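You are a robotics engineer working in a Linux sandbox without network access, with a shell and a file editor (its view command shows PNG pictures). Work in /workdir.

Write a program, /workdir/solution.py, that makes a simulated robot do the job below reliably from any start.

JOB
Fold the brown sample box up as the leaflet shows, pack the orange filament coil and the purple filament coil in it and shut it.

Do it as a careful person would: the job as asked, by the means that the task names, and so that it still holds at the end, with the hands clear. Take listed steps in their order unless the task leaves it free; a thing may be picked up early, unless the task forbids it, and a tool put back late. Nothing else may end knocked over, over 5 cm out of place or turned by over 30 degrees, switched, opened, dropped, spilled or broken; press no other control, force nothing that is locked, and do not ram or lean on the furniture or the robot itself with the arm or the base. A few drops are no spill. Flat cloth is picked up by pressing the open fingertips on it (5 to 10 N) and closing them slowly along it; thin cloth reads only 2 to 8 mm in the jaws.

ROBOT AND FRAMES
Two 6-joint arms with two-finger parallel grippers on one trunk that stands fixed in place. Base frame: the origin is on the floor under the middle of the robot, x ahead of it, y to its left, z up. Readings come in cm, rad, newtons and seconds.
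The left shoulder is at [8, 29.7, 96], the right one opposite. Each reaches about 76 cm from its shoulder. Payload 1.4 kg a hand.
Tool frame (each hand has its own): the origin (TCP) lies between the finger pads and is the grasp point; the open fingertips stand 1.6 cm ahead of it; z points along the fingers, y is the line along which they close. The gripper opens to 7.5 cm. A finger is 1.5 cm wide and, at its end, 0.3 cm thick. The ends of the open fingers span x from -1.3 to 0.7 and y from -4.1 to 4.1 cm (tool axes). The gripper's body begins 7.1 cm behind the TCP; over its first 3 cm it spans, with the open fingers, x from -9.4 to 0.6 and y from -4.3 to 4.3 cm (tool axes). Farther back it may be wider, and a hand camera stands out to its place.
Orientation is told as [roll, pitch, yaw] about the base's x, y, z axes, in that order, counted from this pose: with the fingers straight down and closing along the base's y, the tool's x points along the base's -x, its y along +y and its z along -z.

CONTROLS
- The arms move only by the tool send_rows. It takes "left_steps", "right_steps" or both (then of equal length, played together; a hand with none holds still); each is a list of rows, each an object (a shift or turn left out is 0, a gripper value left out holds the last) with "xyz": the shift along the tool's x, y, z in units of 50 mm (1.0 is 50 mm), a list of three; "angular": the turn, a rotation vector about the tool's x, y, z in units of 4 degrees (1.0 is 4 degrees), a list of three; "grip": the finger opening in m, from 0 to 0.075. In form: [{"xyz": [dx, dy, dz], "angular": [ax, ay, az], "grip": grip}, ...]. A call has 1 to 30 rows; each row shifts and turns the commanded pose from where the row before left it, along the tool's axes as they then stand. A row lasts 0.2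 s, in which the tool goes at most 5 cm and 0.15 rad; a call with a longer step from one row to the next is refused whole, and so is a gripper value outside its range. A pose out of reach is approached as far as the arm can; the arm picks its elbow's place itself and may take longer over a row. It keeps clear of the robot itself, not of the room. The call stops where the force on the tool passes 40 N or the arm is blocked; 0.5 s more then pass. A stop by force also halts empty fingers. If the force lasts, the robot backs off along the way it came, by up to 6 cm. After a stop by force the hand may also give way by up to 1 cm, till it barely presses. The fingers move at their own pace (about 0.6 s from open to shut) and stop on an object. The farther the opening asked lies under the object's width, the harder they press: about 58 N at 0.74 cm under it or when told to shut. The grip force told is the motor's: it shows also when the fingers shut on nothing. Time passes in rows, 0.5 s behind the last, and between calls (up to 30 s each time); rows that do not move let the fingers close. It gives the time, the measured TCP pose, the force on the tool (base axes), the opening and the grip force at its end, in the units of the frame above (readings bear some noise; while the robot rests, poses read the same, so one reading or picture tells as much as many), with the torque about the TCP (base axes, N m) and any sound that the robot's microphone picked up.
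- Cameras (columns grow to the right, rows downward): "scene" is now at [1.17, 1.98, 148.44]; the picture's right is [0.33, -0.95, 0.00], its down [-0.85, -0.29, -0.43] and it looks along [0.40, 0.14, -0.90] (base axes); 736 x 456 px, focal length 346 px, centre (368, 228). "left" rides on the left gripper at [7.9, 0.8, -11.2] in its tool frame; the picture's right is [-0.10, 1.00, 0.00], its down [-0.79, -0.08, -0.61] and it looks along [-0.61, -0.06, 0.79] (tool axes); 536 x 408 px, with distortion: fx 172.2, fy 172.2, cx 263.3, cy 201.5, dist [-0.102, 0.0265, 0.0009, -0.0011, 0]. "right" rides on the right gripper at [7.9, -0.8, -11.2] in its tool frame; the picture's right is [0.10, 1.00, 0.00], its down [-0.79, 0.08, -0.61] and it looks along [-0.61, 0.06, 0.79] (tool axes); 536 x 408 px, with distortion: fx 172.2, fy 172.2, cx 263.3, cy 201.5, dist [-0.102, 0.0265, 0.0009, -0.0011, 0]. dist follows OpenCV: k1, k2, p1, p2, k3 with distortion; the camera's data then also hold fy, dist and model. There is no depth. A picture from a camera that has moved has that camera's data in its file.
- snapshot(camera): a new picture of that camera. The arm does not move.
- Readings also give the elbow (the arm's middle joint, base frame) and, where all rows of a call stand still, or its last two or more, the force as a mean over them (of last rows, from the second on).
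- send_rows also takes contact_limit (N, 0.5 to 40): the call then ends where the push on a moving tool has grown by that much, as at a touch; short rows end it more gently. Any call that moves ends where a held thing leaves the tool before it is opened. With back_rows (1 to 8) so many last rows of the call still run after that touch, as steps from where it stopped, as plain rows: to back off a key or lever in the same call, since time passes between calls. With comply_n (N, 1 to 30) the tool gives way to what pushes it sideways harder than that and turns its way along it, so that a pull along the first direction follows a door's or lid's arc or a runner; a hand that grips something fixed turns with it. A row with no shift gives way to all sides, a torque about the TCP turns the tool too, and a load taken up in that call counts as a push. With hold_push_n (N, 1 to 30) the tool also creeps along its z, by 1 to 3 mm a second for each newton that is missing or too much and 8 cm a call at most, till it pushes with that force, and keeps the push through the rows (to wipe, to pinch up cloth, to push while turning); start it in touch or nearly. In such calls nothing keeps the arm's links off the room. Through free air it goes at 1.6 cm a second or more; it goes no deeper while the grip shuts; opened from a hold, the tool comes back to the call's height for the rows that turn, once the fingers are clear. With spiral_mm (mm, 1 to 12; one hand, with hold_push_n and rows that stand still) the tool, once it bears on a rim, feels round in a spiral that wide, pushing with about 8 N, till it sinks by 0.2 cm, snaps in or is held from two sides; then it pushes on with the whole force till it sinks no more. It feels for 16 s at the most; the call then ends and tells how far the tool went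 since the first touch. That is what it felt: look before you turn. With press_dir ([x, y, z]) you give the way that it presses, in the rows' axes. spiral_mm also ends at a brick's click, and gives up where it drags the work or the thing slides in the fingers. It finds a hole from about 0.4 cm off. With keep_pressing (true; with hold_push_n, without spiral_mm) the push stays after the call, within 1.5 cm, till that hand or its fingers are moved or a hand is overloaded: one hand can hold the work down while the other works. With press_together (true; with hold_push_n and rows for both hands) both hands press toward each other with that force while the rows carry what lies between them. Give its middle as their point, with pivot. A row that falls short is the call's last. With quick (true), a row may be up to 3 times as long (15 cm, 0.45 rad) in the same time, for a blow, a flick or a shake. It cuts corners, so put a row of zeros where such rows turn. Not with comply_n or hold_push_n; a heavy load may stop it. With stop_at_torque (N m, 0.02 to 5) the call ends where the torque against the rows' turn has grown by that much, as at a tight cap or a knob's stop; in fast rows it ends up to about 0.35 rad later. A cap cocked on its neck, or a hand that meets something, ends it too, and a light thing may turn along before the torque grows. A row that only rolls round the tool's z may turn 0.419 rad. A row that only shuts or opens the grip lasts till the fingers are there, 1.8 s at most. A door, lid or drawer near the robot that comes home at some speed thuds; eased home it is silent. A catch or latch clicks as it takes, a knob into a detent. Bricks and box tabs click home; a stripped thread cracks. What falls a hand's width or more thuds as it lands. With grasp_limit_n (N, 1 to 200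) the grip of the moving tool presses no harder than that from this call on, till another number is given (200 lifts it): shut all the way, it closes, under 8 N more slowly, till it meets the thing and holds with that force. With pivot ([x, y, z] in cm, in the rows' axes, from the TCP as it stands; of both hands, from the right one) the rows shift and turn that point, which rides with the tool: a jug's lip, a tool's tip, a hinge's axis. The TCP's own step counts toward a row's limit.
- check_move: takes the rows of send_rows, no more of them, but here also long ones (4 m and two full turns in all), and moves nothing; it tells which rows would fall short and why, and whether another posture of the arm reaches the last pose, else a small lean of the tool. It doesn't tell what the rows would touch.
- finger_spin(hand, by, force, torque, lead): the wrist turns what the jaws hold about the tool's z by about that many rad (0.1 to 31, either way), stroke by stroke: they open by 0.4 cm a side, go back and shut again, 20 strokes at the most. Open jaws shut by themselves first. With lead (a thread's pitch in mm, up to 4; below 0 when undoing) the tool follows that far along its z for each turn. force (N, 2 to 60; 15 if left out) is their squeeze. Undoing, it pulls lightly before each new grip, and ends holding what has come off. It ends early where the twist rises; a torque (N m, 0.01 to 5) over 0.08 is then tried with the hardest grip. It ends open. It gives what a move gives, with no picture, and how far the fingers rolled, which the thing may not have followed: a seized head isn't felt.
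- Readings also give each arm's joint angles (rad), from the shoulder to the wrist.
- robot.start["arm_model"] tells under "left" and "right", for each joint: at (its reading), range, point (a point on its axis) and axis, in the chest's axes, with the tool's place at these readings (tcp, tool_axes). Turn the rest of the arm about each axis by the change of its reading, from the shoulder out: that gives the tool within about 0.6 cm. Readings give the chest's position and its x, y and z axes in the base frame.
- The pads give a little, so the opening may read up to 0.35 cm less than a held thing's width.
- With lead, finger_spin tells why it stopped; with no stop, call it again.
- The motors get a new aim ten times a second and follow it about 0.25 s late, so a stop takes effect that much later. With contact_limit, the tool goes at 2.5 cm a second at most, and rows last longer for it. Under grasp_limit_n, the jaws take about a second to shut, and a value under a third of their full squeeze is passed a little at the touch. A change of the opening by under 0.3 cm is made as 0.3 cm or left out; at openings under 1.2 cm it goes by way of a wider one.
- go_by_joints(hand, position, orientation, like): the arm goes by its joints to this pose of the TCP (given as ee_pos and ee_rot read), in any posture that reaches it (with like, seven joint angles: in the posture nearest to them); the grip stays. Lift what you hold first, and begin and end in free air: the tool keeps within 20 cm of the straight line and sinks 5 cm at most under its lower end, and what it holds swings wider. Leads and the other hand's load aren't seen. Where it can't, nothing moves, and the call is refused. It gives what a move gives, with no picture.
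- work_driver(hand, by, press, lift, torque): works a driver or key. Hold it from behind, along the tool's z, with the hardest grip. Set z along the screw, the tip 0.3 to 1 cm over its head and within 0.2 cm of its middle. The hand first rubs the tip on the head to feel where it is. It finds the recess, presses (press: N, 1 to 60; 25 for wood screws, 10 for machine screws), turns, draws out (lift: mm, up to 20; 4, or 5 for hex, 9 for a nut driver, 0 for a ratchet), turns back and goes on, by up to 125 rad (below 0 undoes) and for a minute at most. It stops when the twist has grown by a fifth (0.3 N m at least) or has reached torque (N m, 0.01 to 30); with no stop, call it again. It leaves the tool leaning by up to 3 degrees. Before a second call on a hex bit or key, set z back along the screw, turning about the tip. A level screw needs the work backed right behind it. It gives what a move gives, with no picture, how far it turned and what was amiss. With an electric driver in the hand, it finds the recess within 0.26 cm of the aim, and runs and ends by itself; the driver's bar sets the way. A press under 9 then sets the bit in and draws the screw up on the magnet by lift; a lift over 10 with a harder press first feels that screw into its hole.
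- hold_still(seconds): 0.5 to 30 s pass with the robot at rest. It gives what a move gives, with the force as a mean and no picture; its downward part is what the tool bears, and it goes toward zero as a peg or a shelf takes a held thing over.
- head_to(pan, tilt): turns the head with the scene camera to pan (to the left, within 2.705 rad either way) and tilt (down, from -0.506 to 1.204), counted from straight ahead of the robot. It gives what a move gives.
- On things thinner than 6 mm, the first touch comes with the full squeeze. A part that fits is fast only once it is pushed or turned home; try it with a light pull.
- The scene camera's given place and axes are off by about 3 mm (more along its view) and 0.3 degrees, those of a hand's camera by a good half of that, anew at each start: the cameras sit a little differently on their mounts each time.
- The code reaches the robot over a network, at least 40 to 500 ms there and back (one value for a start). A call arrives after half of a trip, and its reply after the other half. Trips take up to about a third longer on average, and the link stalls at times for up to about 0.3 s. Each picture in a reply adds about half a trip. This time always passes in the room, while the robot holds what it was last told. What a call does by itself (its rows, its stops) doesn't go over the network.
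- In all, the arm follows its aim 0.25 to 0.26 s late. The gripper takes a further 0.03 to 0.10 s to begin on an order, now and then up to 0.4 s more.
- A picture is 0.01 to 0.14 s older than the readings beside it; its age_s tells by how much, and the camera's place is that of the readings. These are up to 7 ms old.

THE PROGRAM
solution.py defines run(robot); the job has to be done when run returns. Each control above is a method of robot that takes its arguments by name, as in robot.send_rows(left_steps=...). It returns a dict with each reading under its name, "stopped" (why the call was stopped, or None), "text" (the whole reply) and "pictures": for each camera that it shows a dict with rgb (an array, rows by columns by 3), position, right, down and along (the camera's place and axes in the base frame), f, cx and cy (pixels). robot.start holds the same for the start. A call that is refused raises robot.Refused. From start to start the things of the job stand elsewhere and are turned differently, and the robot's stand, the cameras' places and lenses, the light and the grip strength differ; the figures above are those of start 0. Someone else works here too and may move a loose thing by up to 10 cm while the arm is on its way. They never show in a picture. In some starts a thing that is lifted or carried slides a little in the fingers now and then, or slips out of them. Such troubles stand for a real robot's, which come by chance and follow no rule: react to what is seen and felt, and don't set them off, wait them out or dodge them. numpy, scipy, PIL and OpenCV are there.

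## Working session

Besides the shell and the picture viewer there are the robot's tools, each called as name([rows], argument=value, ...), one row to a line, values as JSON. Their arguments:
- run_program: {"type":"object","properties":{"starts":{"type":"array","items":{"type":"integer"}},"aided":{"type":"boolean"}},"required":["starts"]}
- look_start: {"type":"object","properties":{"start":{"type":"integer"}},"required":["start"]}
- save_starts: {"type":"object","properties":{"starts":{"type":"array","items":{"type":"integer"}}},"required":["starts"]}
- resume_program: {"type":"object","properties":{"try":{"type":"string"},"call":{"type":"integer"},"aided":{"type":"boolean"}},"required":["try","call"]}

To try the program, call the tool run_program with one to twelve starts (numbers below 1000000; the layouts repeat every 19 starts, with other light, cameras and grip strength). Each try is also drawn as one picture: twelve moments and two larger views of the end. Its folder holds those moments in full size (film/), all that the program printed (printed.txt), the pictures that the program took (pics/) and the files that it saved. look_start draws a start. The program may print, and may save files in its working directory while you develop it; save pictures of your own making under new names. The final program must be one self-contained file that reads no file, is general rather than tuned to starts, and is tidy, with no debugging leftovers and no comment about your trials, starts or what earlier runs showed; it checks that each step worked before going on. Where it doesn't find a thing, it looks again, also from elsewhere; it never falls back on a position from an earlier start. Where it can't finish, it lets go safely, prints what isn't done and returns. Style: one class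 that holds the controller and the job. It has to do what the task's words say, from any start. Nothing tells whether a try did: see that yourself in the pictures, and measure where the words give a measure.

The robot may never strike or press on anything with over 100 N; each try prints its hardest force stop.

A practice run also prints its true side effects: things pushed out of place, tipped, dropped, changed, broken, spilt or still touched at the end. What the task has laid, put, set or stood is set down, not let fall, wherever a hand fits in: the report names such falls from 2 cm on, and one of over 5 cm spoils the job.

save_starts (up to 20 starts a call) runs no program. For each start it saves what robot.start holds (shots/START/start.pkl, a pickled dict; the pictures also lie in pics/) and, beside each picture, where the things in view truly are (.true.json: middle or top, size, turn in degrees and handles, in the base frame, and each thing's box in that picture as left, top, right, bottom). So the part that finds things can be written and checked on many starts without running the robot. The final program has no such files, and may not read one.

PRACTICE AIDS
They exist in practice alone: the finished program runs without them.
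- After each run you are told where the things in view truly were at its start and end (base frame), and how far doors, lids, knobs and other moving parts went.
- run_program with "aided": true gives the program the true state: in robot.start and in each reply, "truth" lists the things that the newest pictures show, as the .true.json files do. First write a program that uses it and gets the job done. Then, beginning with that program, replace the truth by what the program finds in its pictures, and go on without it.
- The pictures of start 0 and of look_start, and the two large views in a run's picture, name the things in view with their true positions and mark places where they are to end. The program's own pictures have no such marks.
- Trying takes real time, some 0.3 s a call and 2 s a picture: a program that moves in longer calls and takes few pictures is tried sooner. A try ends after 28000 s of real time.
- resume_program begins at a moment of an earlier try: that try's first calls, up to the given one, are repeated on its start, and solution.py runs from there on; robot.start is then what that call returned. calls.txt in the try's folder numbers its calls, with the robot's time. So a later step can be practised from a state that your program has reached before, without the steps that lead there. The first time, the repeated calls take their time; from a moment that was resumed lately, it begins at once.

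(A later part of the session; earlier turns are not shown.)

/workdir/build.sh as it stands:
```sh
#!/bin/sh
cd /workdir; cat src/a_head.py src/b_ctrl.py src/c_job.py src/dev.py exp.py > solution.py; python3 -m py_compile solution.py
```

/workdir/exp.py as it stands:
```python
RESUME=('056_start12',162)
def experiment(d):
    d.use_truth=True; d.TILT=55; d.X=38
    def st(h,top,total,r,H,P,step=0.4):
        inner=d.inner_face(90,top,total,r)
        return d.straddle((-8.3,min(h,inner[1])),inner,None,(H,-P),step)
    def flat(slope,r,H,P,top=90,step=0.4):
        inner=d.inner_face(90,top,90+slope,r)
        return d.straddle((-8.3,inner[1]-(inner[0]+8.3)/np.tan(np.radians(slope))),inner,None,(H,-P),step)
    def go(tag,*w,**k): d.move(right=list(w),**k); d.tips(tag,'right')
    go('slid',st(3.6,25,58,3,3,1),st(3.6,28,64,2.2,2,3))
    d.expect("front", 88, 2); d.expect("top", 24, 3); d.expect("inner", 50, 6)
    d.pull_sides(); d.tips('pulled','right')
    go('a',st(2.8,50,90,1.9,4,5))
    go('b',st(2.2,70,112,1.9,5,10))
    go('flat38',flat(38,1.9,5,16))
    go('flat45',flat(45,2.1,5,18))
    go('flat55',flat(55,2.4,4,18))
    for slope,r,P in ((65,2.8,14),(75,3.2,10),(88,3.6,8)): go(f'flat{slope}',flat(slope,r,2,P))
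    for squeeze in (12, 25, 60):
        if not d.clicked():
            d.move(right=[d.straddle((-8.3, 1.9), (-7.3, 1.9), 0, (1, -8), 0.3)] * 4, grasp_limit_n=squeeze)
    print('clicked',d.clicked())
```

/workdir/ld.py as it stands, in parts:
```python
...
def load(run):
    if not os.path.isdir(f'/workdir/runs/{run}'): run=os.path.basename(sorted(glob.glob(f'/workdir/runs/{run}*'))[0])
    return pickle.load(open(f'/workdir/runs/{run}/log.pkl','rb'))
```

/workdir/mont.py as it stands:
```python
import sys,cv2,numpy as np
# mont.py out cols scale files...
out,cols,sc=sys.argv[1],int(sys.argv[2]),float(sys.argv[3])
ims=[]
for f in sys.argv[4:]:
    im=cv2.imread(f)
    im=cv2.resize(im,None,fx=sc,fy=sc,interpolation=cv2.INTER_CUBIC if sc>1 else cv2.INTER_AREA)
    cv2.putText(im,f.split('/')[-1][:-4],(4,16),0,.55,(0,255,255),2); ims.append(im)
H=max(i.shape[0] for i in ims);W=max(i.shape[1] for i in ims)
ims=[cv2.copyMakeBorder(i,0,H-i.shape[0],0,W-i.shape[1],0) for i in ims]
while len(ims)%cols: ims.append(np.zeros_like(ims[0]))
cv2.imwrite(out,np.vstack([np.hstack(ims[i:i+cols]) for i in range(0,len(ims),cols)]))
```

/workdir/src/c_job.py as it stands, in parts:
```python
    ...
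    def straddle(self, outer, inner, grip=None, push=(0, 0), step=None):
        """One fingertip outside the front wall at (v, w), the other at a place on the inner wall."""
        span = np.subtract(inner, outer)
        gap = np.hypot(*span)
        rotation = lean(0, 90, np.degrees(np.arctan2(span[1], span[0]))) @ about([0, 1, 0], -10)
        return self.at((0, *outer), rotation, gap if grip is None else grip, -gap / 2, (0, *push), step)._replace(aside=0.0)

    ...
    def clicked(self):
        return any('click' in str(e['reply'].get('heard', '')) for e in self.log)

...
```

```bash
cd /workdir && grep -l -i "click" runs/*/trace.txt | head -30; for f in $(grep -l -i "heard\|click" runs/0[34]*/trace.txt | head -4); do echo == $f; grep -n -i -B9 -A3 "heard\|sound" $f | grep -v "see " | sed -e 's/ E[nf]B=[0-9]*//g' | cut -c1-190 | head -24; done
```

```text
runs/039_start31/trace.txt
runs/049_start16/trace.txt
runs/049_start18/trace.txt
runs/049_start31/trace.txt
runs/050_start13/trace.txt
runs/050_start31/trace.txt
runs/051_start31/trace.txt
runs/052_start31/trace.txt
runs/056_start12/trace.txt
runs/056_start13/trace.txt
runs/056_start16/trace.txt
== runs/039_start31/trace.txt
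26-#166 t=416 R(0,-6.7,3.0) d(-1.7,-1.3,-2.6) F(-5,-4,4) g3.2 front=89 top=76 inner=94 Sn=91 EnF=90 Sf=91 EfF=90 | box(39.0,9.5,-0.5) tilt1
27-      f (-1.6,-9.7,0.5) (-1.6,-6.4,0.3) grip 0.5 T (0.13,0.02,0.07)
28-#167 t=417 R(0,-7.0,2.5) d(-1.4,-0.8,-2.4) F(4,6,12) g2.6 front=89 top=76 inner=94 Sn=91 EnF=90 Sf=91 EfF=90 | box(39.0,9.5,-0.4)
29-      f (-1.4,-9.1,0.1) (-1.4,-6.5,0) grip 0.0 T (0.10,0.12,0.01)
30-#168 t=419 R(0,-7.3,2.1) d(-1.4,-0.3,-2.0) F(3,5,11) g2.2 front=89 top=76 inner=94 Sn=91 EnF=90 Sf=91 EfF=90 | box(39.0,9.5,-0.5)
31-      f (-1.4,-8.7,0.1) (-1.4,-6.5,0.1) grip 1.2 T (0.01,0.07,-0.05)
32-#169 t=420 R(0,-7.6,1.7) d(-1.3,-0.1,-1.6) F(1,5,12) g1.8 front=89 top=74 inner=97 Sn=91 EnF=90 Sf=91 EfF=90 | box(39.0,9.5,-0.5)
33-      f (-1.3,-8.5,0.1) (-1.3,-6.8,0) grip 16.6 T (0.08,0.07,-0.13)
34-   TEXT stopped in row 1 (right hand): the held thing left the tool; CMD=MEAS
35:   TEXT heard: click, click
36-#171 t=422 R(0,-7.8,1.4) d(-1.3,-0.2,-1.3) F(1,6,14) g1.0 front=90 top=80 inner=100 Sn=91 EnF=90 Sf=91 EfF=90 | box(39.0,9.4,-0.5)
37-      f (-1.3,-8.6,0.1) (-1.3,-7.5,0) grip 0.8 T (-0.04,0.08,-0.11)
38-#172 t=424 R(0,-7.9,1.2) d(-1.3,-0.2,-1.3) F(1,5,19) g0.9 front=90 top=80 inner=100 Sn=91 EnF=90 Sf=91 EfF=90 | box(39.0,9.4,-0.5)
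== runs/044_start13/trace.txt
114-#119 t=262 L(4.7,3.0,9.0) d(0.3,0,-0.1) F(-7,0,1) g7.5 top=45 inner=51 Sn=88 EnF=-39-40 Sf=64 | box(36.9,17.9,-1.4)
115-#120 t=263 L(12.2,4.1,10.0) d(-0.5,0.4,0) F(-8,1,-1) g0.0 top=45 inner=51 Sn=88 EnF=-39-40 Sf=64 | box(36.9,17.9,-1.4)
116-#122 t=267 R(-3.2,-5.6,10.0) d(-0.2,0.1,0.1) F(-5,-6,0) g0.0 top=45 inner=51 Sn=88 EnF=-39-40 Sf=64 | box(36.9,17.9,-1.4)
118-#124 t=269 R(-3.0,-4.0,0.3) d(-0.5,-0.9,-0.9) F(0,-1,5) g0.0 top=45 inner=51 Sn=88 EnF=-39-40 Sf=63 | box(36.0,17.8,-0.6) tilt42
119-#125 t=270 R(-3.0,-4.0,0.3) d(-3.1,-4.3,-3.9) F(-1,0,4) g0.0 top=40 inner=48 Sn=88 EnF=-39-40 Sf=56 | box(32.5,15.2,11.0) tilt46
120-#126 t=275 L(3.9,4.0,3.1) d(-3.6,0.3,-1.0) F(6,0,-2) g0.0 top=40 inner=48 Sn=88 EnF=-39-40 Sf=56 | box(32.3,14.9,11.4) tilt46
121-#127 t=277 L(3.1,4.0,1.2) d(-3.6,0.8,-1.1) F(2,1,14) g0.0 top=40 inner=47 Sn=88 EnF=-39-40 Sf=57 | box(31.7,14.3,15.3) tilt46
122-#129 t=282 L(9.1,4.0,10.0) d(0,-0.1,-0.1) F(0,0,-3) g0.0 top=40 inner=47 Sn=88 EnF=-39-40 Sf=57 | box(31.7,14.2,15.1) tilt46
123:   TEXT heard: thud, thud
124-#130 t=286 R(-3.0,-31.0,14.0) d(0.1,-0.1,-0.1) F(5,2,-1) g0.0 top=40? inner=47? Sn=88? EnF=-39?-40? Sf=57? | box(28.4,-42.5,3.0) tilt4
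126-   TEXT left hand OOR: row 13 (row 13: the arm would meet the other arm; short by 3.3 cm and 0.035 rad)
== runs/044_start16/trace.txt
171-#182 t=402 L(-5.8,-4.9,4.0) d(1.0,1.9,0) F(4,2,10) g0.2 top=49 inner=45 Sn=86 EnF=83 Sf=81 | box(26.8,21.6,64.5)
172-#184 t=409 L(-4.3,-8.2,9.1) d(-0.3,0,-0.2) F(-1,0,-2) g3.0 top=42 inner=44 back=-3 Sn=86 EnF=33 Sf=81 | box(27.5,19.6,66.8) tilt24
174-#186 t=414 L(-7.8,1.5,9.0) d(-0.1,-0.3,-0.1) F(3,-4,0) g4.0 top=42 inner=46 Sn=86 EnF=36 Sf=81 | box(23.2,19.2,86.8) tilt33
176-#188 t=417 L(-7.7,1.5,4.2) d(-0.2,-0.3,-0.3) F(-1,0,0) g0.0 front=-3 top=42 inner=45 back=-3 Sn=86 EnF=35 Sf=81 | box(21.2,18.9,85.7) tilt28
177-#189 t=419 L(-7.7,1.5,4.2) d(-0.5,0.2,0) F(-4,4,1) g0.0 front=-4 top=38 inner=42 back=-3 Sn=86 EnF=30 Sf=81 | box(22.3,14.7,74.8) tilt26
178-#190 t=420 L(-8.5,1.5,9.0) d(-0.1,-0.1,0.1) F(-1,1,-2) g4.0 front=-4 top=33 inner=36 back=-3 Sn=86 EnF=36 Sf=81 | box(23.0,15.0,77.4) tilt35
180:   TEXT heard: thud, thud
181-#192 t=424 L(0,16.0,14.0) d(-0.6,-0.1,0.1) F(-5,2,-1) g0.0 front=-4? top=34? inner=37? back=-3? Sn=86? EnF=36?? Sf=81?? | box(-34.2,28.2,90.0) tilt161
182-#193 t=428 R(8.3,-12.1,9.1) d(-0.1,-0.2,0.1) F(-8,-4,-1) g3.5 front=-4? top=34? inner=37? back=-3? Sn=86? EnF=36?? Sf=81?? | box(-43.6,27.3,107.0) tilt179
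== runs/049_start16/trace.txt
```

```bash
cd /workdir && ls runs/060_start12 runs/060_start12/film; python3 - <<'E'
import json,glob
t=json.load(open(glob.glob('shots/12/pics/*scene*.true.json')[0]))
t=t if isinstance(t,list) else t.get('things',t)
for x in t:
    if any(k in x['name'] for k in ('inner','top','front wall')): print(x)
E
```

```text
runs/060_start12:
calls.txt
film
film.png
fit_165_left.jpg
log.pkl
pics
printed.txt
solution.py
trace.txt

runs/060_start12/film:
00_368s.png
01_368s.png
02_368s.png
03_389s.png
04_389s.png
05_389s.png
06_389s.png
07_389s.png
08_389s.png
09_406s.png
10_406s.png
11_406s.png
{'name': 'brown sample box front wall', 'centre': [35.5, 3.1, 74.2], 'moves': 'turns', 'axis': [-1.0, 0.08, 0.0], 'pivot': [35.7, 6.0, 74.2], 'now': 0.0, 'shut_open': [90.0, 0.0], 'box': [352, 220, 379, 271]}
{'name': 'brown sample box wall top', 'centre': [35.2, -0.1, 74.2], 'moves': 'turns', 'axis': [-1.0, 0.08, 0.0], 'pivot': [35.2, 0.2, 74.2], 'now': -0.0, 'shut_open': [90.0, 0.0], 'box': [373, 223, 381, 270]}
{'name': 'brown sample box inner wall', 'centre': [35.0, -3.3, 74.2], 'handles': [[34.8, -5.4, 74.2]], 'moves': 'turns', 'axis': [-1.0, 0.08, 0.0], 'pivot': [35.2, -0.5, 74.2], 'now': -0.0, 'shut_open': [90.0, 0.0], 'box': [375, 224, 400, 272]}
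```

```bash
cd /workdir && python3 - <<'E'
s=open('exp.py').read()
i=s.index("    for slope,r,P in ((65")
s=s[:i]+'''    for slope,r,P in ((65,2.8,10),(75,3.2,8)): go(f'flat{slope}',flat(slope,r,2,P))
    def pinch(h,grip,P,H=1): return d.straddle((-8.3, h), (-7.3, h), grip, (H, -P), 0.3)
    go('level',pinch(2,2.2,6)); go('hard',*[pinch(2,0,6)]*6)
    for k,(lim,P) in enumerate(((6,6),(6,18),(60,18),(4,18),(10,20),(60,12))):
        if d.clicked(): break
        go(f'lim {lim} P {P}',*[pinch(2 if k==0 else 1,0,P)]*6,grasp_limit_n=lim)
    print('clicked',d.clicked())
'''
open('exp.py','w').write(s)
E
sh build.sh
```

```text
(no output)
```

resume_program(try="056_start12", call=162, aided=true)

```text
start 12: the program ran to its end; ended at 415 s after 21 calls; force stops 0; side effects: sample box front is still touched; sample box inner is still touched; sample box right back ear is still touched; sample box left back ear is still touched; picture: runs/061_start12/film.png
truly, at the start (base frame, cm): brown sample box middle [36.4, 14.1, 74.2], turned -5.0 degrees; orange filament coil middle [32.3, -21.4, 74.8], turned 78.0 degrees; brown sample box inside top [36.4, 14.3, 74.3], turned -5.0 degrees; purple filament coil middle [61.8, -16.3, 74.8], turned -154.0 degrees; brown sample box left side middle [25.9, 15.0, 74.2], turned to -0.0 degrees (shut 90.0, open 0.0); brown sample box left front ear middle [25.0, 4.3, 74.2], turned to 0.0 degrees (shut 90.0, open 0.0); brown sample box front wall middle [35.5, 3.1, 74.2], turned to 0.0 degrees (shut 90.0, open 0.0); brown sample box wall top middle [35.2, -0.1, 74.2], turned to -0.0 degrees (shut 90.0, open 0.0); brown sample box inner wall middle [35.0, -3.3, 74.2], turned to -0.0 degrees (shut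 90.0, open 0.0); brown sample box left back ear middle [26.8, 25.7, 74.2], turned to -0.0 degrees (shut 90.0, open 0.0); brown sample box back wall middle [37.3, 25.2, 74.2], turned to -0.1 degrees (shut 90.0, open 0.0); brown sample box right side middle [46.9, 13.3, 74.2], turned to -0.0 degrees (shut 90.0, open 0.0); brown sample box right front ear middle [46.0, 2.5, 74.2], turned to 0.0 degrees (shut 90.0, open 0.0); brown sample box right back ear middle [47.8, 24.0, 74.2], turned to -0.0 degrees (shut 90.0, open 0.0); brown sample box lid middle [38.2, 35.7, 74.2], turned to 0.0 degrees (shut 90.0, open 0.0); brown sample box left lid wing middle [28.8, 36.8, 74.2], turned to -0.0 degrees (shut 90.0, open 0.0)
truly, at the end (base frame, cm): brown sample box middle [38.9, 8.1, 74.1], turned 1.0 degrees; orange filament coil middle [32.3, -21.4, 74.8], turned 78.0 degrees; brown sample box inside top [38.9, 8.3, 74.3], turned 1.0 degrees; purple filament coil middle [61.8, -16.3, 74.8], turned -154.0 degrees; brown sample box front wall middle [39.1, -0.1, 77.1], turned to 90.2 degrees (shut 90.0, open 0.0); brown sample box inner wall middle [39.1, 0.6, 77.3], turned to 109.5 degrees (shut 90.0, open 0.0); brown sample box wall top middle [39.1, 0.3, 80.1], turned to 70.6 degrees (shut 90.0, open 0.0); brown sample box left front ear middle [34.5, 0.2, 77.0], turned to 89.7 degrees (shut 90.0, open 0.0); brown sample box back wall middle [38.7, 19.2, 74.2], turned to 0.2 degrees (shut 90.0, open 0.0); brown sample box right back ear middle [43.9, 17.8, 77.0], turned to 53.9 degrees (shut 90.0, open 0.0); brown sample box right front ear middle [43.8, 0.4, 77.0], turned to 89.7 degrees (shut 90.0, open 0.0); brown sample box left back ear middle [33.8, 17.2, 77.0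], turned to 62.6 degrees (shut 90.0, open 0.0); brown sample box left side middle [31.4, 7.9, 77.1], turned to 91.4 degrees (shut 90.0, open 0.0); brown sample box right side middle [46.5, 8.3, 77.1], turned to 91.3 degrees (shut 90.0, open 0.0); brown sample box lid middle [38.4, 29.7, 74.2], turned to -0.2 degrees (shut 90.0, open 0.0); brown sample box right lid wing middle [47.9, 30.3, 74.2], turned to 0.3 degrees (shut 90.0, open 0.0)
truly, parts that move: brown sample box left side turns from 90 (shut) to 0 (open) degrees: -0 at the start, -0 to 92 on the way, 91.4 at the end; brown sample box left front ear turns from 90 (shut) to 0 (open) degrees: 0 at the start, 0 to 103.3 on the way, 89.7 at the end; brown sample box front wall turns from 90 (shut) to 0 (open) degrees: 0 at the start, 0 to 93.1 on the way, 90.2 at the end; brown sample box wall top turns from 90 (shut) to 0 (open) degrees: -0 at the start, -0 to 88.2 on the way, 70.6 at the end; brown sample box inner wall turns from 90 (shut) to 0 (open) degrees: -0 at the start, -0 to 110.5 on the way, 109.5 at the end; brown sample box left back ear turns from 90 (shut) to 0 (open) degrees: -0 at the start, -0 to 82.3 on the way, 62.6 at the end; brown sample box back wall turns from 90 (shut) to 0 (open) degrees: -0.1 at the start, -0.1 to 1 on the way, 0.2 at the end; brown sample box right side turns from 90 (shut) to 0 (open) degrees: -0 at the start, -0 to 91.8 on the way, 91.3 at the end
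clicked False
```

```bash
cd /workdir; ls runs | tail -1; cat runs/$(ls runs | tail -1)/trace.txt | sed -e 's/ E[nf][BF]=[0-9]*//g' | cut -c1-200 | tail -n +10
```

```text
061_start12
      a (-0.1,-8.5,2.2) (-0.1,-5.7,6.0) grip 0.6 T (0.07,0.05,0)
#169 t=387 R(0,-7.0,3.9) d(-0.1,-0.2,-0.8) F(-1,-4,11) g4.2 front=90 top=60 inner=68 Sn=92 Sf=92 | box(39.1,8.3,2.5)
      b (-0.2,-8.5,1.4) (-0.1,-5.9,4.7) grip 3.1 T (0.08,-0.02,0.03)
#170 t=388 R(0,-7.1,3.4) d(-0.3,-0.3,-0.7) F(1,-4,19) g4.0 front=88 top=76 inner=60 Sn=91 Sf=91 | box(39.1,8.3,2.5)
      flat38 (-0.3,-8.7,1.1) (-0.3,-6.1,4.2) grip 6.3 T (0.10,-0.02,0.06)
#171 t=390 R(0,-7.1,3.4) d(-0.3,-0.3,-0.9) F(0,-1,13) g3.5 front=88 top=87 inner=56 Sn=91 Sf=91 | box(39.1,8.3,2.4)
      flat45 (-0.3,-8.7,1.3) (-0.3,-6.1,3.7) grip 7.1 T (0.05,-0.04,0.05)
#172 t=392 R(0,-7.1,3.3) d(-0.2,-0.3,-0.9) F(0,1,10) g2.9 front=88 top=88 inner=65 Sn=91 Sf=91 | box(39.1,8.3,2.4)
      flat55 (-0.2,-8.7,1.6) (-0.2,-6.2,3.1) grip 4.8 T (0.08,0.06,-0.02)
   TEXT stopped in row 7 (right hand): the held thing left the tool; CMD=MEAS
#174 t=395 R(0,-7.2,3.0) d(-0.3,-0.5,-0.5) F(-1,0,4) g2.4 front=89 top=88 inner=70 Sn=91 Sf=91 | box(39.0,8.1,1.3)
      flat65 (-0.3,-8.8,2.1) (-0.3,-6.6,2.9) grip 1.3 T (0.07,-0.03,0.01)
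#175 t=397 R(0,-7.4,2.7) d(-0.4,-0.1,-0.4) F(-4,-4,6) g2.0 front=89 top=88 inner=76 Sn=91 Sf=91 | box(39.0,8.1,1.1)
      flat75 (-0.4,-8.4,2.0) (-0.4,-6.5,2.5) grip 5.9 T (0.13,-0.02,0.11)
#176 t=401 R(0,-7.8,2.0) d(-1.0,0.5,-1.0) F(-6,-4,3) g2.3 front=89 top=86 inner=79 Sn=91 Sf=91 | box(38.9,8.1,1.3) tilt1
      level (-1.0,-8.4,1.0) (-0.9,-6.1,1.0) grip 7.0 T (0.19,0.07,0.11)
#177 t=403 R(0,-7.8,2.0) d(-1.0,0,-0.9) F(-3,-3,3) g0.9 front=90 top=70 inner=110 Sn=92 Sf=91 | box(38.9,8.1,1.3) tilt1
      hard (-1.0,-8.3,1.1) (-1.0,-7.4,1.1) grip 31.9 T (0.08,0.18,0.04)
#178 t=405 R(0,-7.8,2.0) d(-1.0,0,-0.9) F(-2,-2,4) g0.9 front=90 top=70 inner=110 Sn=92 Sf=91 | box(38.9,8.1,1.3) tilt1
      lim 6 P 6 (-1.0,-8.3,1.1) (-1.0,-7.4,1.1) grip 30.9 T (0.15,0.15,0)
#179 t=408 R(0,-7.8,1.0) d(-1.0,-0.1,-0.4) F(1,1,23) g0.9 front=90 top=71 inner=110 Sn=92 Sf=91 | box(38.9,8.1,1.3)
      lim 6 P 18 (-1.0,-8.3,0.6) (-1.0,-7.5,0.6) grip 30.9 T (0.05,0.15,-0.05)
#180 t=409 R(0,-7.8,1.0) d(-1.0,-0.1,-0.4) F(1,1,22) g0.9 front=90 top=71 inner=110 Sn=92 Sf=91 | box(38.9,8.1,1.3)
      lim 60 P 18 (-1.0,-8.3,0.6) (-1.0,-7.5,0.6) grip 31.8 T (0.02,0.09,-0.08)
#181 t=411 R(0,-7.8,1.0) d(-1.0,-0.1,-0.4) F(2,1,23) g0.9 front=90 top=71 inner=110 Sn=92 Sf=91 | box(38.9,8.1,1.3)
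      lim 4 P 18 (-1.0,-8.4,0.6) (-1.0,-7.5,0.6) grip 31.5 T (0.04,0.14,-0.07)
#182 t=413 R(0,-7.8,1.0) d(-1.1,-0.2,-0.6) F(1,0,24) g0.9 front=90 top=71 inner=110 Sn=91 Sf=91 | box(38.9,8.1,1.3)
      lim 10 P 20 (-1.1,-8.4,0.4) (-1.1,-7.6,0.4) grip 31.3 T (0,0.07,-0.07)
#183 t=415 R(0,-7.8,1.0) d(-0.9,0,-0.1) F(-3,-3,9) g0.9 front=90 top=71 inner=110 Sn=91 Sf=91 | box(38.9,8.1,1.3)
      lim 60 P 12 (-0.9,-8.3,0.9) (-0.9,-7.4,0.9) grip 31.7 T (0.11,-0.15,-0.12)
```

```bash
cd /workdir && python3 - <<'E'
s=open('exp.py').read()
i=s.index("    go('level'")
s=s[:i]+'''    go('level',pinch(1.5,2.2,6))
    for gap,P in ((1.8,8),(1.4,8),(1.05,8),(0.7,8),(1.05,12),(0.7,12),(1.1,12),(0.8,16),(1.2,16),(0.9,16)):
        if d.clicked(): break
        go(f'gap {gap} P {P}',*[pinch(1,gap,P)]*4)
    print('clicked',d.clicked())
'''
open('exp.py','w').write(s)
E
sh build.sh
```

```text
(no output)
```

resume_program(try="056_start12", call=162, aided=true)

```text
start 12: the program ran to its end; ended at 417 s after 24 calls; force stops 0; side effects: sample box is still touched; sample box inner is still touched; sample box right back ear is still touched; sample box left back ear is still touched; picture: runs/062_start12/film.png
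truly, at the start (base frame, cm): brown sample box middle [36.4, 14.1, 74.2], turned -5.0 degrees; orange filament coil middle [32.3, -21.4, 74.8], turned 78.0 degrees; brown sample box inside top [36.4, 14.3, 74.3], turned -5.0 degrees; purple filament coil middle [61.8, -16.3, 74.8], turned -154.0 degrees; brown sample box left side middle [25.9, 15.0, 74.2], turned to -0.0 degrees (shut 90.0, open 0.0); brown sample box left front ear middle [25.0, 4.3, 74.2], turned to 0.0 degrees (shut 90.0, open 0.0); brown sample box front wall middle [35.5, 3.1, 74.2], turned to 0.0 degrees (shut 90.0, open 0.0); brown sample box wall top middle [35.2, -0.1, 74.2], turned to -0.0 degrees (shut 90.0, open 0.0); brown sample box inner wall middle [35.0, -3.3, 74.2], turned to -0.0 degrees (shut 90.0, open 0.0); brown sample box left back ear middle [26.8, 25.7, 74.2], turned to -0.0 degrees (shut 90.0, open 0.0); brown sample box back wall middle [37.3, 25.2, 74.2], turned to -0.1 degrees (shut 90.0, open 0.0); brown sample box right side middle [46.9, 13.3, 74.2], turned to -0.0 degrees (shut 90.0, open 0.0); brown sample box right front ear middle [46.0, 2.5, 74.2], turned to 0.0 degrees (shut 90.0, open 0.0); brown sample box right back ear middle [47.8, 24.0, 74.2], turned to -0.0 degrees (shut 90.0, open 0.0); brown sample box lid middle [38.2, 35.7, 74.2], turned to 0.0 degrees (shut 90.0, open 0.0); brown sample box left lid wing middle [28.8, 36.8, 74.2], turned to -0.0 degrees (shut 90.0, open 0.0)
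truly, at the end (base frame, cm): brown sample box middle [39.0, 8.1, 74.1], turned 1.0 degrees; orange filament coil middle [32.3, -21.4, 74.8], turned 78.0 degrees; brown sample box inside top [39.0, 8.3, 74.3], turned 1.0 degrees; purple filament coil middle [61.8, -16.3, 74.8], turned -154.0 degrees; brown sample box front wall middle [39.1, 0.0, 77.1], turned to 90.1 degrees (shut 90.0, open 0.0); brown sample box inner wall middle [39.1, 0.6, 77.3], turned to 109.7 degrees (shut 90.0, open 0.0); brown sample box left front ear middle [34.5, 0.2, 77.0], turned to 89.7 degrees (shut 90.0, open 0.0); brown sample box wall top middle [39.1, 0.3, 80.1], turned to 70.3 degrees (shut 90.0, open 0.0); brown sample box back wall middle [38.7, 19.2, 74.1], turned to 0.2 degrees (shut 90.0, open 0.0); brown sample box right back ear middle [43.9, 17.8, 77.0], turned to 54.3 degrees (shut 90.0, open 0.0); brown sample box right front ear middle [43.8, 0.4, 77.0], turned to 89.7 degrees (shut 90.0, open 0.0); brown sample box left back ear middle [33.8, 17.2, 77.0], turned to 62.4 degrees (shut 90.0, open 0.0); brown sample box left side middle [31.4, 7.9, 77.1], turned to 91.4 degrees (shut 90.0, open 0.0); brown sample box right side middle [46.5, 8.3, 77.1], turned to 91.3 degrees (shut 90.0, open 0.0); brown sample box lid middle [38.5, 29.7, 74.2], turned to -0.2 degrees (shut 90.0, open 0.0); brown sample box right lid wing middle [47.9, 30.3, 74.2], turned to 0.3 degrees (shut 90.0, open 0.0)
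truly, parts that move: brown sample box left side turns from 90 (shut) to 0 (open) degrees: -0 at the start, -0 to 92 on the way, 91.4 at the end; brown sample box left front ear turns from 90 (shut) to 0 (open) degrees: 0 at the start, 0 to 103.3 on the way, 89.7 at the end; brown sample box front wall turns from 90 (shut) to 0 (open) degrees: 0 at the start, 0 to 93.1 on the way, 90.1 at the end; brown sample box wall top turns from 90 (shut) to 0 (open) degrees: -0 at the start, -0 to 86.4 on the way, 70.3 at the end; brown sample box inner wall turns from 90 (shut) to 0 (open) degrees: -0 at the start, -0 to 110.9 on the way, 109.7 at the end; brown sample box left back ear turns from 90 (shut) to 0 (open) degrees: -0 at the start, -0 to 82.3 on the way, 62.4 at the end; brown sample box back wall turns from 90 (shut) to 0 (open) degrees: -0.1 at the start, -0.1 to 0.6 on the way, 0.2 at the end; brown sample box right side turns from 90 (shut) to 0 (open) degrees: -0 at the start, -0 to 92 on the way, 91.3 at the end
clicked False
```

```bash
cd /workdir; ls runs | tail -1; cat runs/$(ls runs | tail -1)/trace.txt | sed -e 's/ E[nf][BF]=[0-9]*//g' | cut -c1-200 | tail -n +14
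```

```text
062_start12
      flat38 (-0.3,-8.7,1.0) (-0.3,-6.1,4.1) grip 6.5 T (0.11,0.04,0.05)
#171 t=390 R(0,-7.1,3.4) d(-0.3,-0.3,-1.0) F(0,-1,13) g3.6 front=88 top=85 inner=58 Sn=91 Sf=91 | box(39.1,8.3,2.4)
      flat45 (-0.3,-8.7,1.2) (-0.3,-6.0,3.6) grip 7.5 T (0.06,0,0.03)
#172 t=392 R(0,-7.1,3.3) d(-0.2,-0.3,-1.0) F(0,1,11) g2.9 front=88 top=86 inner=67 Sn=91 Sf=91 | box(39.1,8.3,2.2)
      flat55 (-0.2,-8.7,1.5) (-0.2,-6.2,3.1) grip 5.2 T (0.06,0.10,0)
   TEXT stopped in row 7 (right hand): the held thing left the tool; CMD=MEAS
#174 t=396 R(0,-7.2,3.0) d(-0.2,-0.5,-0.5) F(-1,1,4) g2.4 front=89 top=86 inner=72 Sn=91 Sf=91 | box(39.0,8.1,1.3)
      flat65 (-0.2,-8.8,2.1) (-0.2,-6.6,3.0) grip 1.2 T (0.11,-0.09,0)
#175 t=398 R(0,-7.4,2.7) d(-0.4,-0.1,-0.5) F(-4,-5,8) g1.9 front=89 top=86 inner=78 Sn=91 Sf=91 | box(39.0,8.1,1.3)
      flat75 (-0.4,-8.4,1.9) (-0.4,-6.6,2.4) grip 3.4 T (0.11,-0.02,0.11)
#176 t=402 R(0,-7.8,1.5) d(-0.9,0.5,-1.0) F(-5,-4,2) g2.3 front=89 top=84 inner=82 Sn=91 Sf=91 | box(39.0,8.1,1.1)
      level (-0.9,-8.4,0.5) (-0.9,-6.2,0.6) grip 6.9 T (0.26,0.08,0.03)
#177 t=404 R(0,-7.8,1.0) d(-0.9,0.5,-0.7) F(1,-1,7) g2.1 front=89 top=80 inner=88 Sn=91 Sf=91 | box(39.0,8.1,1.1)
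      gap 1.8 P 8 (-0.9,-8.4,0.3) (-0.9,-6.3,0.3) grip 17.1 T (0.40,0.16,-0.02)
#178 t=405 R(0,-7.8,1.0) d(-1.0,0.3,-0.7) F(-1,-2,9) g1.6 front=90 top=71 inner=102 Sn=91 Sf=91 | box(39.0,8.1,1.1)
      gap 1.4 P 8 (-1.0,-8.3,0.3) (-0.9,-6.7,0.3) grip 14.9 T (0.26,0.19,0)
#179 t=406 R(0,-7.8,1.0) d(-1.0,0.2,-0.7) F(0,-1,9) g1.2 front=90 top=69 inner=107 Sn=91 Sf=91 | box(39.0,8.1,1.1)
      gap 1.05 P 8 (-1.0,-8.2,0.3) (-1.0,-7.0,0.3) grip 15.2 T (0.29,0.17,-0.08)
#180 t=408 R(0,-7.8,1.0) d(-1.0,0.1,-0.7) F(0,-1,10) g1.0 front=90 top=69 inner=110 Sn=91 Sf=91 | box(39.0,8.1,1.1)
      gap 0.7 P 8 (-1.0,-8.2,0.3) (-1.0,-7.2,0.3) grip 18.7 T (0.34,0.16,-0.09)
#181 t=410 R(0,-7.8,1.0) d(-1.0,0,-0.8) F(2,1,14) g1.1 front=90 top=69 inner=110 Sn=91 Sf=91 | box(39.0,8.1,1.3)
      gap 1.05 P 12 (-1.0,-8.3,0.2) (-1.0,-7.3,0.2) grip 2.8 T (0.11,0.11,-0.01)
#182 t=411 R(0,-7.8,1.0) d(-1.0,0,-0.8) F(2,1,13) g1.0 front=90 top=68 inner=110 Sn=91 Sf=91 | box(39.0,8.1,1.3)
      gap 0.7 P 12 (-1.0,-8.3,0.2) (-1.0,-7.3,0.2) grip 22.9 T (0.23,0.12,-0.03)
#183 t=413 R(0,-7.8,1.0) d(-0.9,-0.1,-0.7) F(1,0,15) g1.1 front=90 top=69 inner=110 Sn=91 Sf=91 | box(39.0,8.1,1.3)
      gap 1.1 P 12 (-0.9,-8.4,0.3) (-0.9,-7.3,0.3) grip 0.0 T (-0.01,0.08,-0.03)
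#184 t=414 R(0,-7.8,1.0) d(-1.0,-0.1,-0.8) F(2,2,18) g0.9 front=90 top=69 inner=111 Sn=91 Sf=91 | box(39.0,8.1,1.3)
      gap 0.8 P 16 (-1.0,-8.4,0.2) (-1.0,-7.5,0.2) grip 22.9 T (0.09,-0.03,-0.06)
#185 t=415 R(0,-7.8,1.0) d(-1.1,-0.3,-0.9) F(3,3,17) g1.2 front=90 top=70 inner=110 Sn=91 Sf=91 | box(39.0,8.1,1.3)
      gap 1.2 P 16 (-1.1,-8.7,0.1) (-1.1,-7.5,0.1) grip 0.1 T (0.02,0.15,0.04)
#186 t=417 R(0,-7.8,1.0) d(-1.1,-0.2,-0.9) F(2,2,18) g1.0 front=90 top=70 inner=110 Sn=91 Sf=91 | box(39.0,8.1,1.3)
      gap 0.9 P 16 (-1.1,-8.5,0.1) (-1.0,-7.5,0.1) grip 0.1 T (0.02,0.15,0.06)
```

```bash
cd /workdir && grep -l "heard.*click" runs/*/trace.txt; sed -n 1,45p runs/039_start31/trace.txt | grep -v "see " | sed -e 's/ E[nf][BF]=[0-9]*//g' | cut -c1-170; python3 - <<'E'
import pickle,numpy as np
for run,rng in (('039_start31',range(168,174)),('062_start12',range(176,183))):
    log=pickle.load(open(f'runs/{run}/log.pkl','rb'))
    for e in log:
        if e['n'] in rng and e['call']=='send_rows':
            T={t['name'][17:]:t for t in e['reply'].get('truth',[])}
            print(run,e['n'],[round(r['grip']*100,2) for r in e['kw'].get('right_steps',[])],{k:v for k,v in e['kw'].items() if 'steps' not in k},[(k,T[k]['now']) for k in('front wall','wall top','inner wall','left side','right side','left front ear') if k in T],e['reply']['right_finger_gap'],e['reply'].get('heard'))
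E
```

```text
runs/039_start31/trace.txt
RESUMED ('033_start31', 148) ee diff ['(0,0.01,0.01)', '(-0.01,0.03,0.01)']
#149 t=381 R(-0.1,-16.9,1.4) d(-1.0,-0.2,-0.3) F(4,0,-3) g0.2 front=25 top=51 inner=36 Sn=82 Sf=78 | box(38.9,9.5,-0.4)
#150 t=384 R(0,-8.5,3.7) d(-0.2,-0.2,-0.4) F(-1,-5,-3) g0.2 front=87 top=47 inner=37 Sn=80 Sf=78 | box(38.9,9.5,-0.4)
#152 t=388 R(0,-11.3,6.1) d(-0.3,-0.2,-0.4) F(-1,0,-4) g7.5 front=45 top=52 inner=37 Sn=80 Sf=79 | box(38.9,9.5,-0.4)
#153 t=390 L(1.0,4.0,10.0) d(0.4,-0.1,0) F(0,-1,-2) g0.0 front=45 top=52 inner=37 Sn=80 Sf=79 | box(38.9,9.5,0)
#154 t=395 L(0.2,8.2,10.0) d(-0.3,0.3,-0.1) F(-5,1,0) g7.5 front=45 top=52 inner=37 Sn=80 Sf=79 | box(38.9,9.5,0)
#156 t=398 L(0,8.2,6.2) d(0.1,0.4,-0.1) F(0,1,10) g7.4 front=45 top=52 inner=37 Sn=81 Sf=81 | box(39.0,9.5,-0.2)
#157 t=400 L(0,7.3,5.7) d(0,2.6,-0.5) F(-2,5,19) g6.2 front=42 top=52 inner=37 Sn=90 Sf=91 | box(39.0,9.5,-0.2) tilt2
#158 t=401 L(0,7.2,5.6) d(0,2.7,-0.5) F(-2,4,23) g6.2 front=42 top=52 inner=37 Sn=90 Sf=91 | box(39.0,9.5,-0.2) tilt2
front=42 top=52 inner=37 Sn=90 Sf=91 | box(39.0,9.5,-0.2) tilt2
#159 t=402 R(0,-8.9,6.5) d(-0.1,0.1,0.2) F(-1,-2,-2) g7.5 front=48 top=54 inner=39 back=3 Sn=90 Sf=91 | box(39.0,9.5,-0.2) tilt3
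      w (0,-11.0,3.6) (-0.1,-6.7,9.8) grip 0.4 T (-0.04,0.07,0.10)
#160 t=404 R(0,-7.5,7.2) d(-0.1,0.3,0.5) F(1,-3,-4) g7.5 front=71 top=54 inner=39 back=4 Sn=90 Sf=90 | box(39.0,9.5,-0.2) tilt4
      w (0,-9.4,4.6) (-0.1,-4.9,10.7) grip 0.6 T (0.05,-0.13,0.12)
#161 t=405 R(0,-5.6,7.2) d(-0.1,0.2,0.3) F(-1,-5,-2) g7.5 front=90 top=54 inner=39 back=4 Sn=90 Sf=90 | box(39.0,9.5,-0.2) tilt4
      w (-0.2,-8.1,4.8) (-0.1,-2.9,10.2) grip 1.2 T (-0.08,-0.01,0.02)
#162 t=407 R(0,-6.7,5.9) d(-0.3,0.4,0.6) F(-5,-5,3) g4.2 front=90 top=54 inner=39 back=5 Sn=90 Sf=90 | box(39.0,9.5,-0.4) tilt5
      f (-0.3,-7.9,5.1) (-0.3,-4.9,7.9) grip 0.5 T (-0.09,0.04,-0.08)
#163 t=410 R(0,-6.7,5.2) d(-0.7,-0.5,-1.2) F(-4,-3,3) g3.5 front=84 top=67 inner=63 Sn=91 Sf=92 | box(39.0,9.5,-0.5) tilt1
      f (-0.7,-8.8,3.3) (-0.7,-5.7,4.8) grip 0.9 T (0.11,0.04,-0.04)
#164 t=412 R(0,-6.7,4.5) d(-0.9,-0.6,-1.2) F(-4,-2,5) g3.2 front=86 top=62 inner=78 Sn=92 Sf=92 | box(39.0,9.5,-0.5)
      f (-0.9,-8.9,2.9) (-0.9,-5.8,3.8) grip 1.9 T (0.20,0.03,-0.02)
#165 t=414 R(0,-6.7,3.8) d(-1.5,-1.5,-2.6) F(-4,-3,2) g3.2 front=89 top=75 inner=94 Sn=91 Sf=92 | box(39.0,9.5,-0.5)
      f (-1.5,-9.8,1.1) (-1.5,-6.6,1.3) grip 1.3 T (0.12,0,0.04)
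#166 t=416 R(0,-6.7,3.0) d(-1.7,-1.3,-2.6) F(-5,-4,4) g3.2 front=89 top=76 inner=94 Sn=91 Sf=91 | box(39.0,9.5,-0.5) tilt1
      f (-1.6,-9.7,0.5) (-1.6,-6.4,0.3) grip 0.5 T (0.13,0.02,0.07)
#167 t=417 R(0,-7.0,2.5) d(-1.4,-0.8,-2.4) F(4,6,12) g2.6 front=89 top=76 inner=94 Sn=91 Sf=91 | box(39.0,9.5,-0.4)
      f (-1.4,-9.1,0.1) (-1.4,-6.5,0) grip 0.0 T (0.10,0.12,0.01)
#168 t=419 R(0,-7.3,2.1) d(-1.4,-0.3,-2.0) F(3,5,11) g2.2 front=89 top=76 inner=94 Sn=91 Sf=91 | box(39.0,9.5,-0.5)
      f (-1.4,-8.7,0.1) (-1.4,-6.5,0.1) grip 1.2 T (0.01,0.07,-0.05)
#169 t=420 R(0,-7.6,1.7) d(-1.3,-0.1,-1.6) F(1,5,12) g1.8 front=89 top=74 inner=97 Sn=91 Sf=91 | box(39.0,9.5,-0.5)
      f (-1.3,-8.5,0.1) (-1.3,-6.8,0) grip 16.6 T (0.08,0.07,-0.13)
   TEXT stopped in row 1 (right hand): the held thing left the tool; CMD=MEAS
   TEXT heard: click, click
#171 t=422 R(0,-7.8,1.4) d(-1.3,-0.2,-1.3) F(1,6,14) g1.0 front=90 top=80 inner=100 Sn=91 Sf=91 | box(39.0,9.4,-0.5)
      f (-1.3,-8.6,0.1) (-1.3,-7.5,0) grip 0.8 T (-0.04,0.08,-0.11)
#172 t=424 R(0,-7.9,1.2) d(-1.3,-0.2,-1.3) F(1,5,19) g0.9 front=90 top=80 inner=100 Sn=91 Sf=91 | box(39.0,9.4,-0.5)
front=90 top=80 inner=100 Sn=91 Sf=91 | box(39.0,9.4,-0.5)
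#174 t=427 R(0,-7.5,2.3) d(-0.9,-0.6,-0.9) F(1,0,-3) g3.0 front=90 top=80 inner=99 Sn=91 Sf=91 | box(39.0,9.4,-0.5) tilt2
#175 t=428 R(0,-7.5,9.0) d(-0.2,-0.1,-0.5) F(1,1,-3) g3.0 front=90 top=80 inner=99 Sn=91 Sf=91 | box(39.0,9.4,-0.4) tilt2
#176 t=430 L(0,7.0,10.0) d(0,-0.1,0) F(0,0,-2) g5.9 front=90 top=80 inner=99 Sn=91 Sf=91 | box(39.3,7.5,1.4)
039_start31 168 [2.4, 2.1] {} [('front wall', 89.1), ('wall top', 76.4), ('inner wall', 93.7), ('left side', 91.3), ('right side', 91.4), ('left front ear', 89.6)] 2.17 None
039_start31 169 [1.8, 1.5] {} [('front wall', 89.2), ('wall top', 74.3), ('inner wall', 97.1), ('left side', 91.3), ('right side', 91.4), ('left front ear', 89.6)] 1.75 None
039_start31 170 [1.0] {} [('front wall', 89.8), ('wall top', 74.3), ('inner wall', 105.9), ('left side', 91.3), ('right side', 91.3), ('left front ear', 89.6)] 1.01 None
039_start31 171 [1.0, 1.0] {} [('front wall', 89.7), ('wall top', 80.3), ('inner wall', 100.0), ('left side', 91.3), ('right side', 91.4), ('left front ear', 89.6)] 1.03 click, click
039_start31 172 [0.0, 0.0, 0.0] {'grasp_limit_n': 12} [('front wall', 89.7), ('wall top', 80.3), ('inner wall', 100.0), ('left side', 91.3), ('right side', 91.4), ('left front ear', 89.6)] 0.89 None
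062_start12 176 [1.89, 1.92, 1.94, 1.97, 1.99, 2.02, 2.05, 2.07, 2.1, 2.12, 2.15, 2.17, 2.2] {} [('front wall', 88.9), ('wall top', 84.1), ('inner wall', 82.0), ('left side', 91.4), ('right side', 91.2), ('left front ear', 89.6)] 2.28 None
062_start12 177 [2.0, 1.8, 1.8, 1.8, 1.8] {} [('front wall', 89.0), ('wall top', 80.3), ('inner wall', 87.6), ('left side', 91.4), ('right side', 91.2), ('left front ear', 89.6)] 2.09 None
062_start12 178 [1.4, 1.4, 1.4, 1.4] {} [('front wall', 90.0), ('wall top', 71.2), ('inner wall', 101.7), ('left side', 91.4), ('right side', 91.2), ('left front ear', 89.6)] 1.56 None
062_start12 179 [1.05, 1.05, 1.05, 1.05] {} [('front wall', 90.3), ('wall top', 68.7), ('inner wall', 107.4), ('left side', 91.4), ('right side', 91.3), ('left front ear', 89.8)] 1.25 None
062_start12 180 [0.7, 0.7, 0.7, 0.7] {} [('front wall', 90.4), ('wall top', 68.6), ('inner wall', 110.0), ('left side', 91.4), ('right side', 91.3), ('left front ear', 90.0)] 1.03 None
062_start12 181 [1.05, 1.05, 1.05, 1.05] {} [('front wall', 90.3), ('wall top', 68.7), ('inner wall', 110.0), ('left side', 91.4), ('right side', 91.3), ('left front ear', 89.9)] 1.06 None
062_start12 182 [0.7, 0.7, 0.7, 0.7] {} [('front wall', 90.4), ('wall top', 68.5), ('inner wall', 110.3), ('left side', 91.4), ('right side', 91.3), ('left front ear', 90.0)] 1.03 None
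```

```bash
cd /workdir && for r in 049_start31 050_start31 051_start31 052_start31 050_start13 049_start16; do echo == $r; grep -B7 -m1 "LOCK\|click" runs/$r/trace.txt | grep -v "see \|^    " | sed -e 's/ E[nf][BF]=[0-9]*//g' | cut -c1-170; done
```

```text
== 049_start31
== 050_start31
#168 t=386 R(0,-7.8,1.8) d(0,0,-0.9) F(1,2,14) g0.9 front=90 top=60 inner=119 Sn=88 Sf=89 | box(39.1,9.4,5.1)
#169 t=388 R(0,-7.5,1.8) d(-0.2,0.3,-0.4) F(-5,-5,0) g1.6 front=90 top=54 inner=117 Sn=88 Sf=92 | box(39.2,9.4,4.9) tilt1
#170 t=390 R(0,-7.8,1.2) d(-0.1,0,-0.6) F(2,2,17) g0.9 front=90 top=59 inner=120 Sn=88 Sf=92 | box(39.2,9.4,4.9)
#171 t=392 R(0,-8.0,0.9) d(-0.3,0.3,-0.7) F(-3,-5,15) g1.0 front=90 top=60 inner=119 Sn=88 Sf=92 | box(39.2,9.4,4.9)
CLICKED False
#172 t=393 R(0,-7.8,2.0) d(0.1,0.1,-1.0) F(7,6,-3) g3.0 front=90 top=55 inner=112 Sn=88 Sf=92 | box(39.2,9.4,4.9)
#173 t=396 L(0,7.8,10.0) d(-0.1,-0.1,0) F(1,0,-2) g6.5 R(0,-7.8,9.0) d(-0.8,-0.4,-0.8) F(-1,-1,-3) g3.0 front=52 top=33 inner=73 Sn=84 Sf=80 | box(39.0,8.6,4.4)
LOCKED 173
== 051_start31
== 052_start31
== 050_start13
   TEXT stopped in row 5 (right hand): the arm was blocked (hand on something outside); CMD=MEAS
#175 t=403 R(0.4,-7.4,6.7) d(0,0,0) F(-2,-1,6) g0.1 front=90 top=17 inner=69 Sn=92 Sf=92 | box(43.4,9.6,0.4)
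Traceback (most recent call last):
  File "solution.py", line 1086, in run
  File "solution.py", line 1153, in experiment
== 049_start16
```

View /workdir/runs/062_start12/film.png

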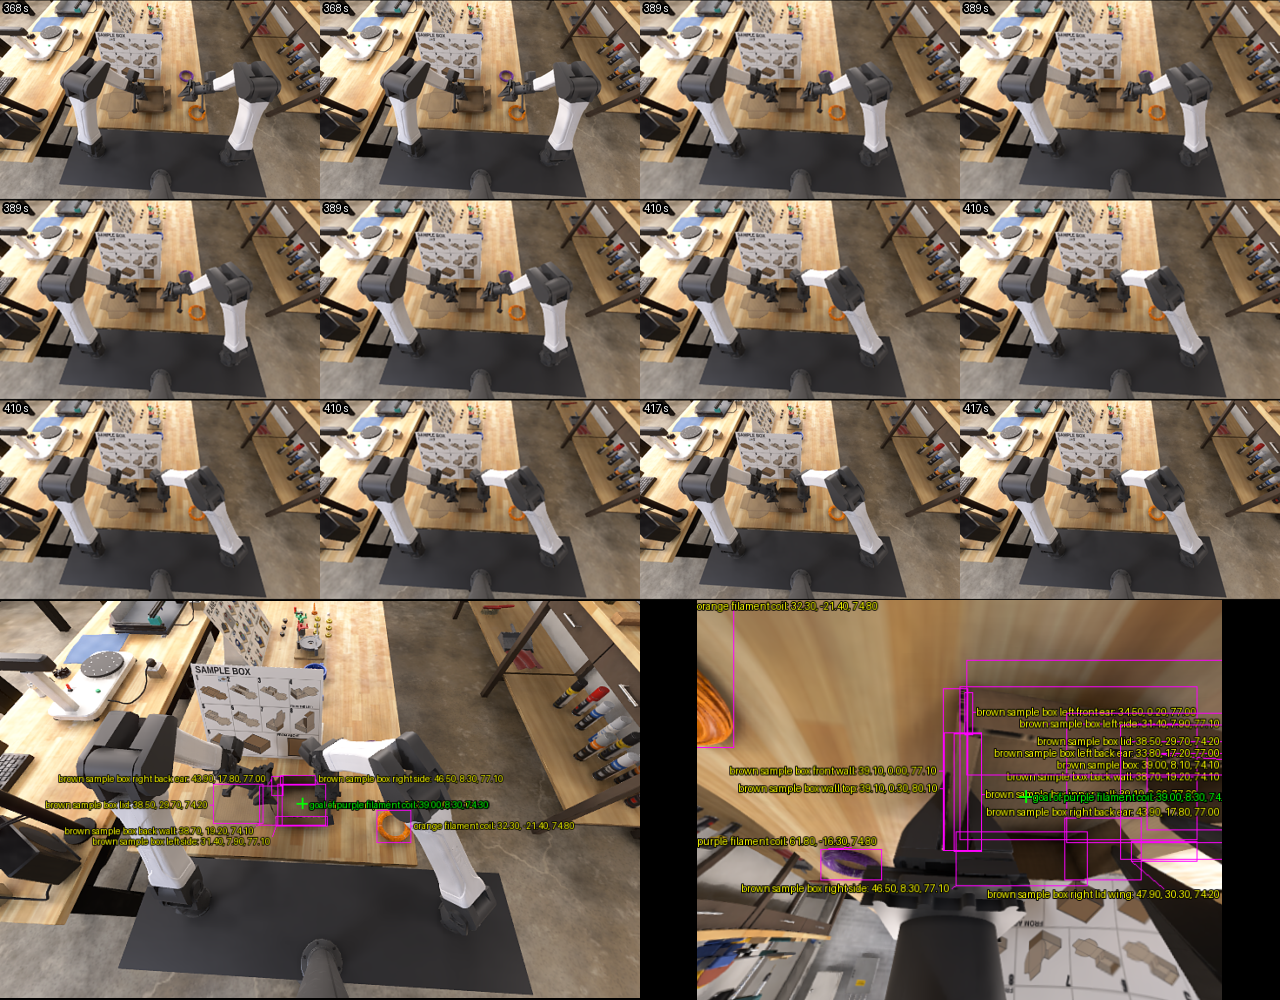

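```bash
cd /workdir && ls runs/062_start12/pics runs/056_start12/pics | head -60 | tr '\n' ' '; python3 mont.py v/palm.png 2 1.2 runs/062_start12/pics/*left.png runs/062_start12/film/11*.png 2>&1 | tail -1
```

```text
runs/056_start12/pics: 000_left.json 000_left.png 000_right.json 000_right.png 000_scene.json 000_scene.png 006_left.json 006_left.png 008_left.json 008_left.png 012_right.json 012_right.png 015_right.json 015_right.png 017_left.json 017_left.png 018_right.json 018_right.png 023_left.json 023_left.png 028_left.json 028_left.png 034_left.json 034_left.png 040_left.json 040_left.png 062_left.json 062_left.png 067_left.json 067_left.png 071_left.json 071_left.png 076_left.json 076_left.png 081_left.json 081_left.png 088_left.json 088_left.png 093_right.json 093_right.png 105_left.json 105_left.png 109_left.json 109_left.png 114_left.json 114_left.png 119_left.json 119_left.png 125_left.json 125_left.png 129_right.json 129_right.png 140_left.json 140_left.png 144_right.json 144_right.png 148_left.json 148_left.png 153_left.json 
```

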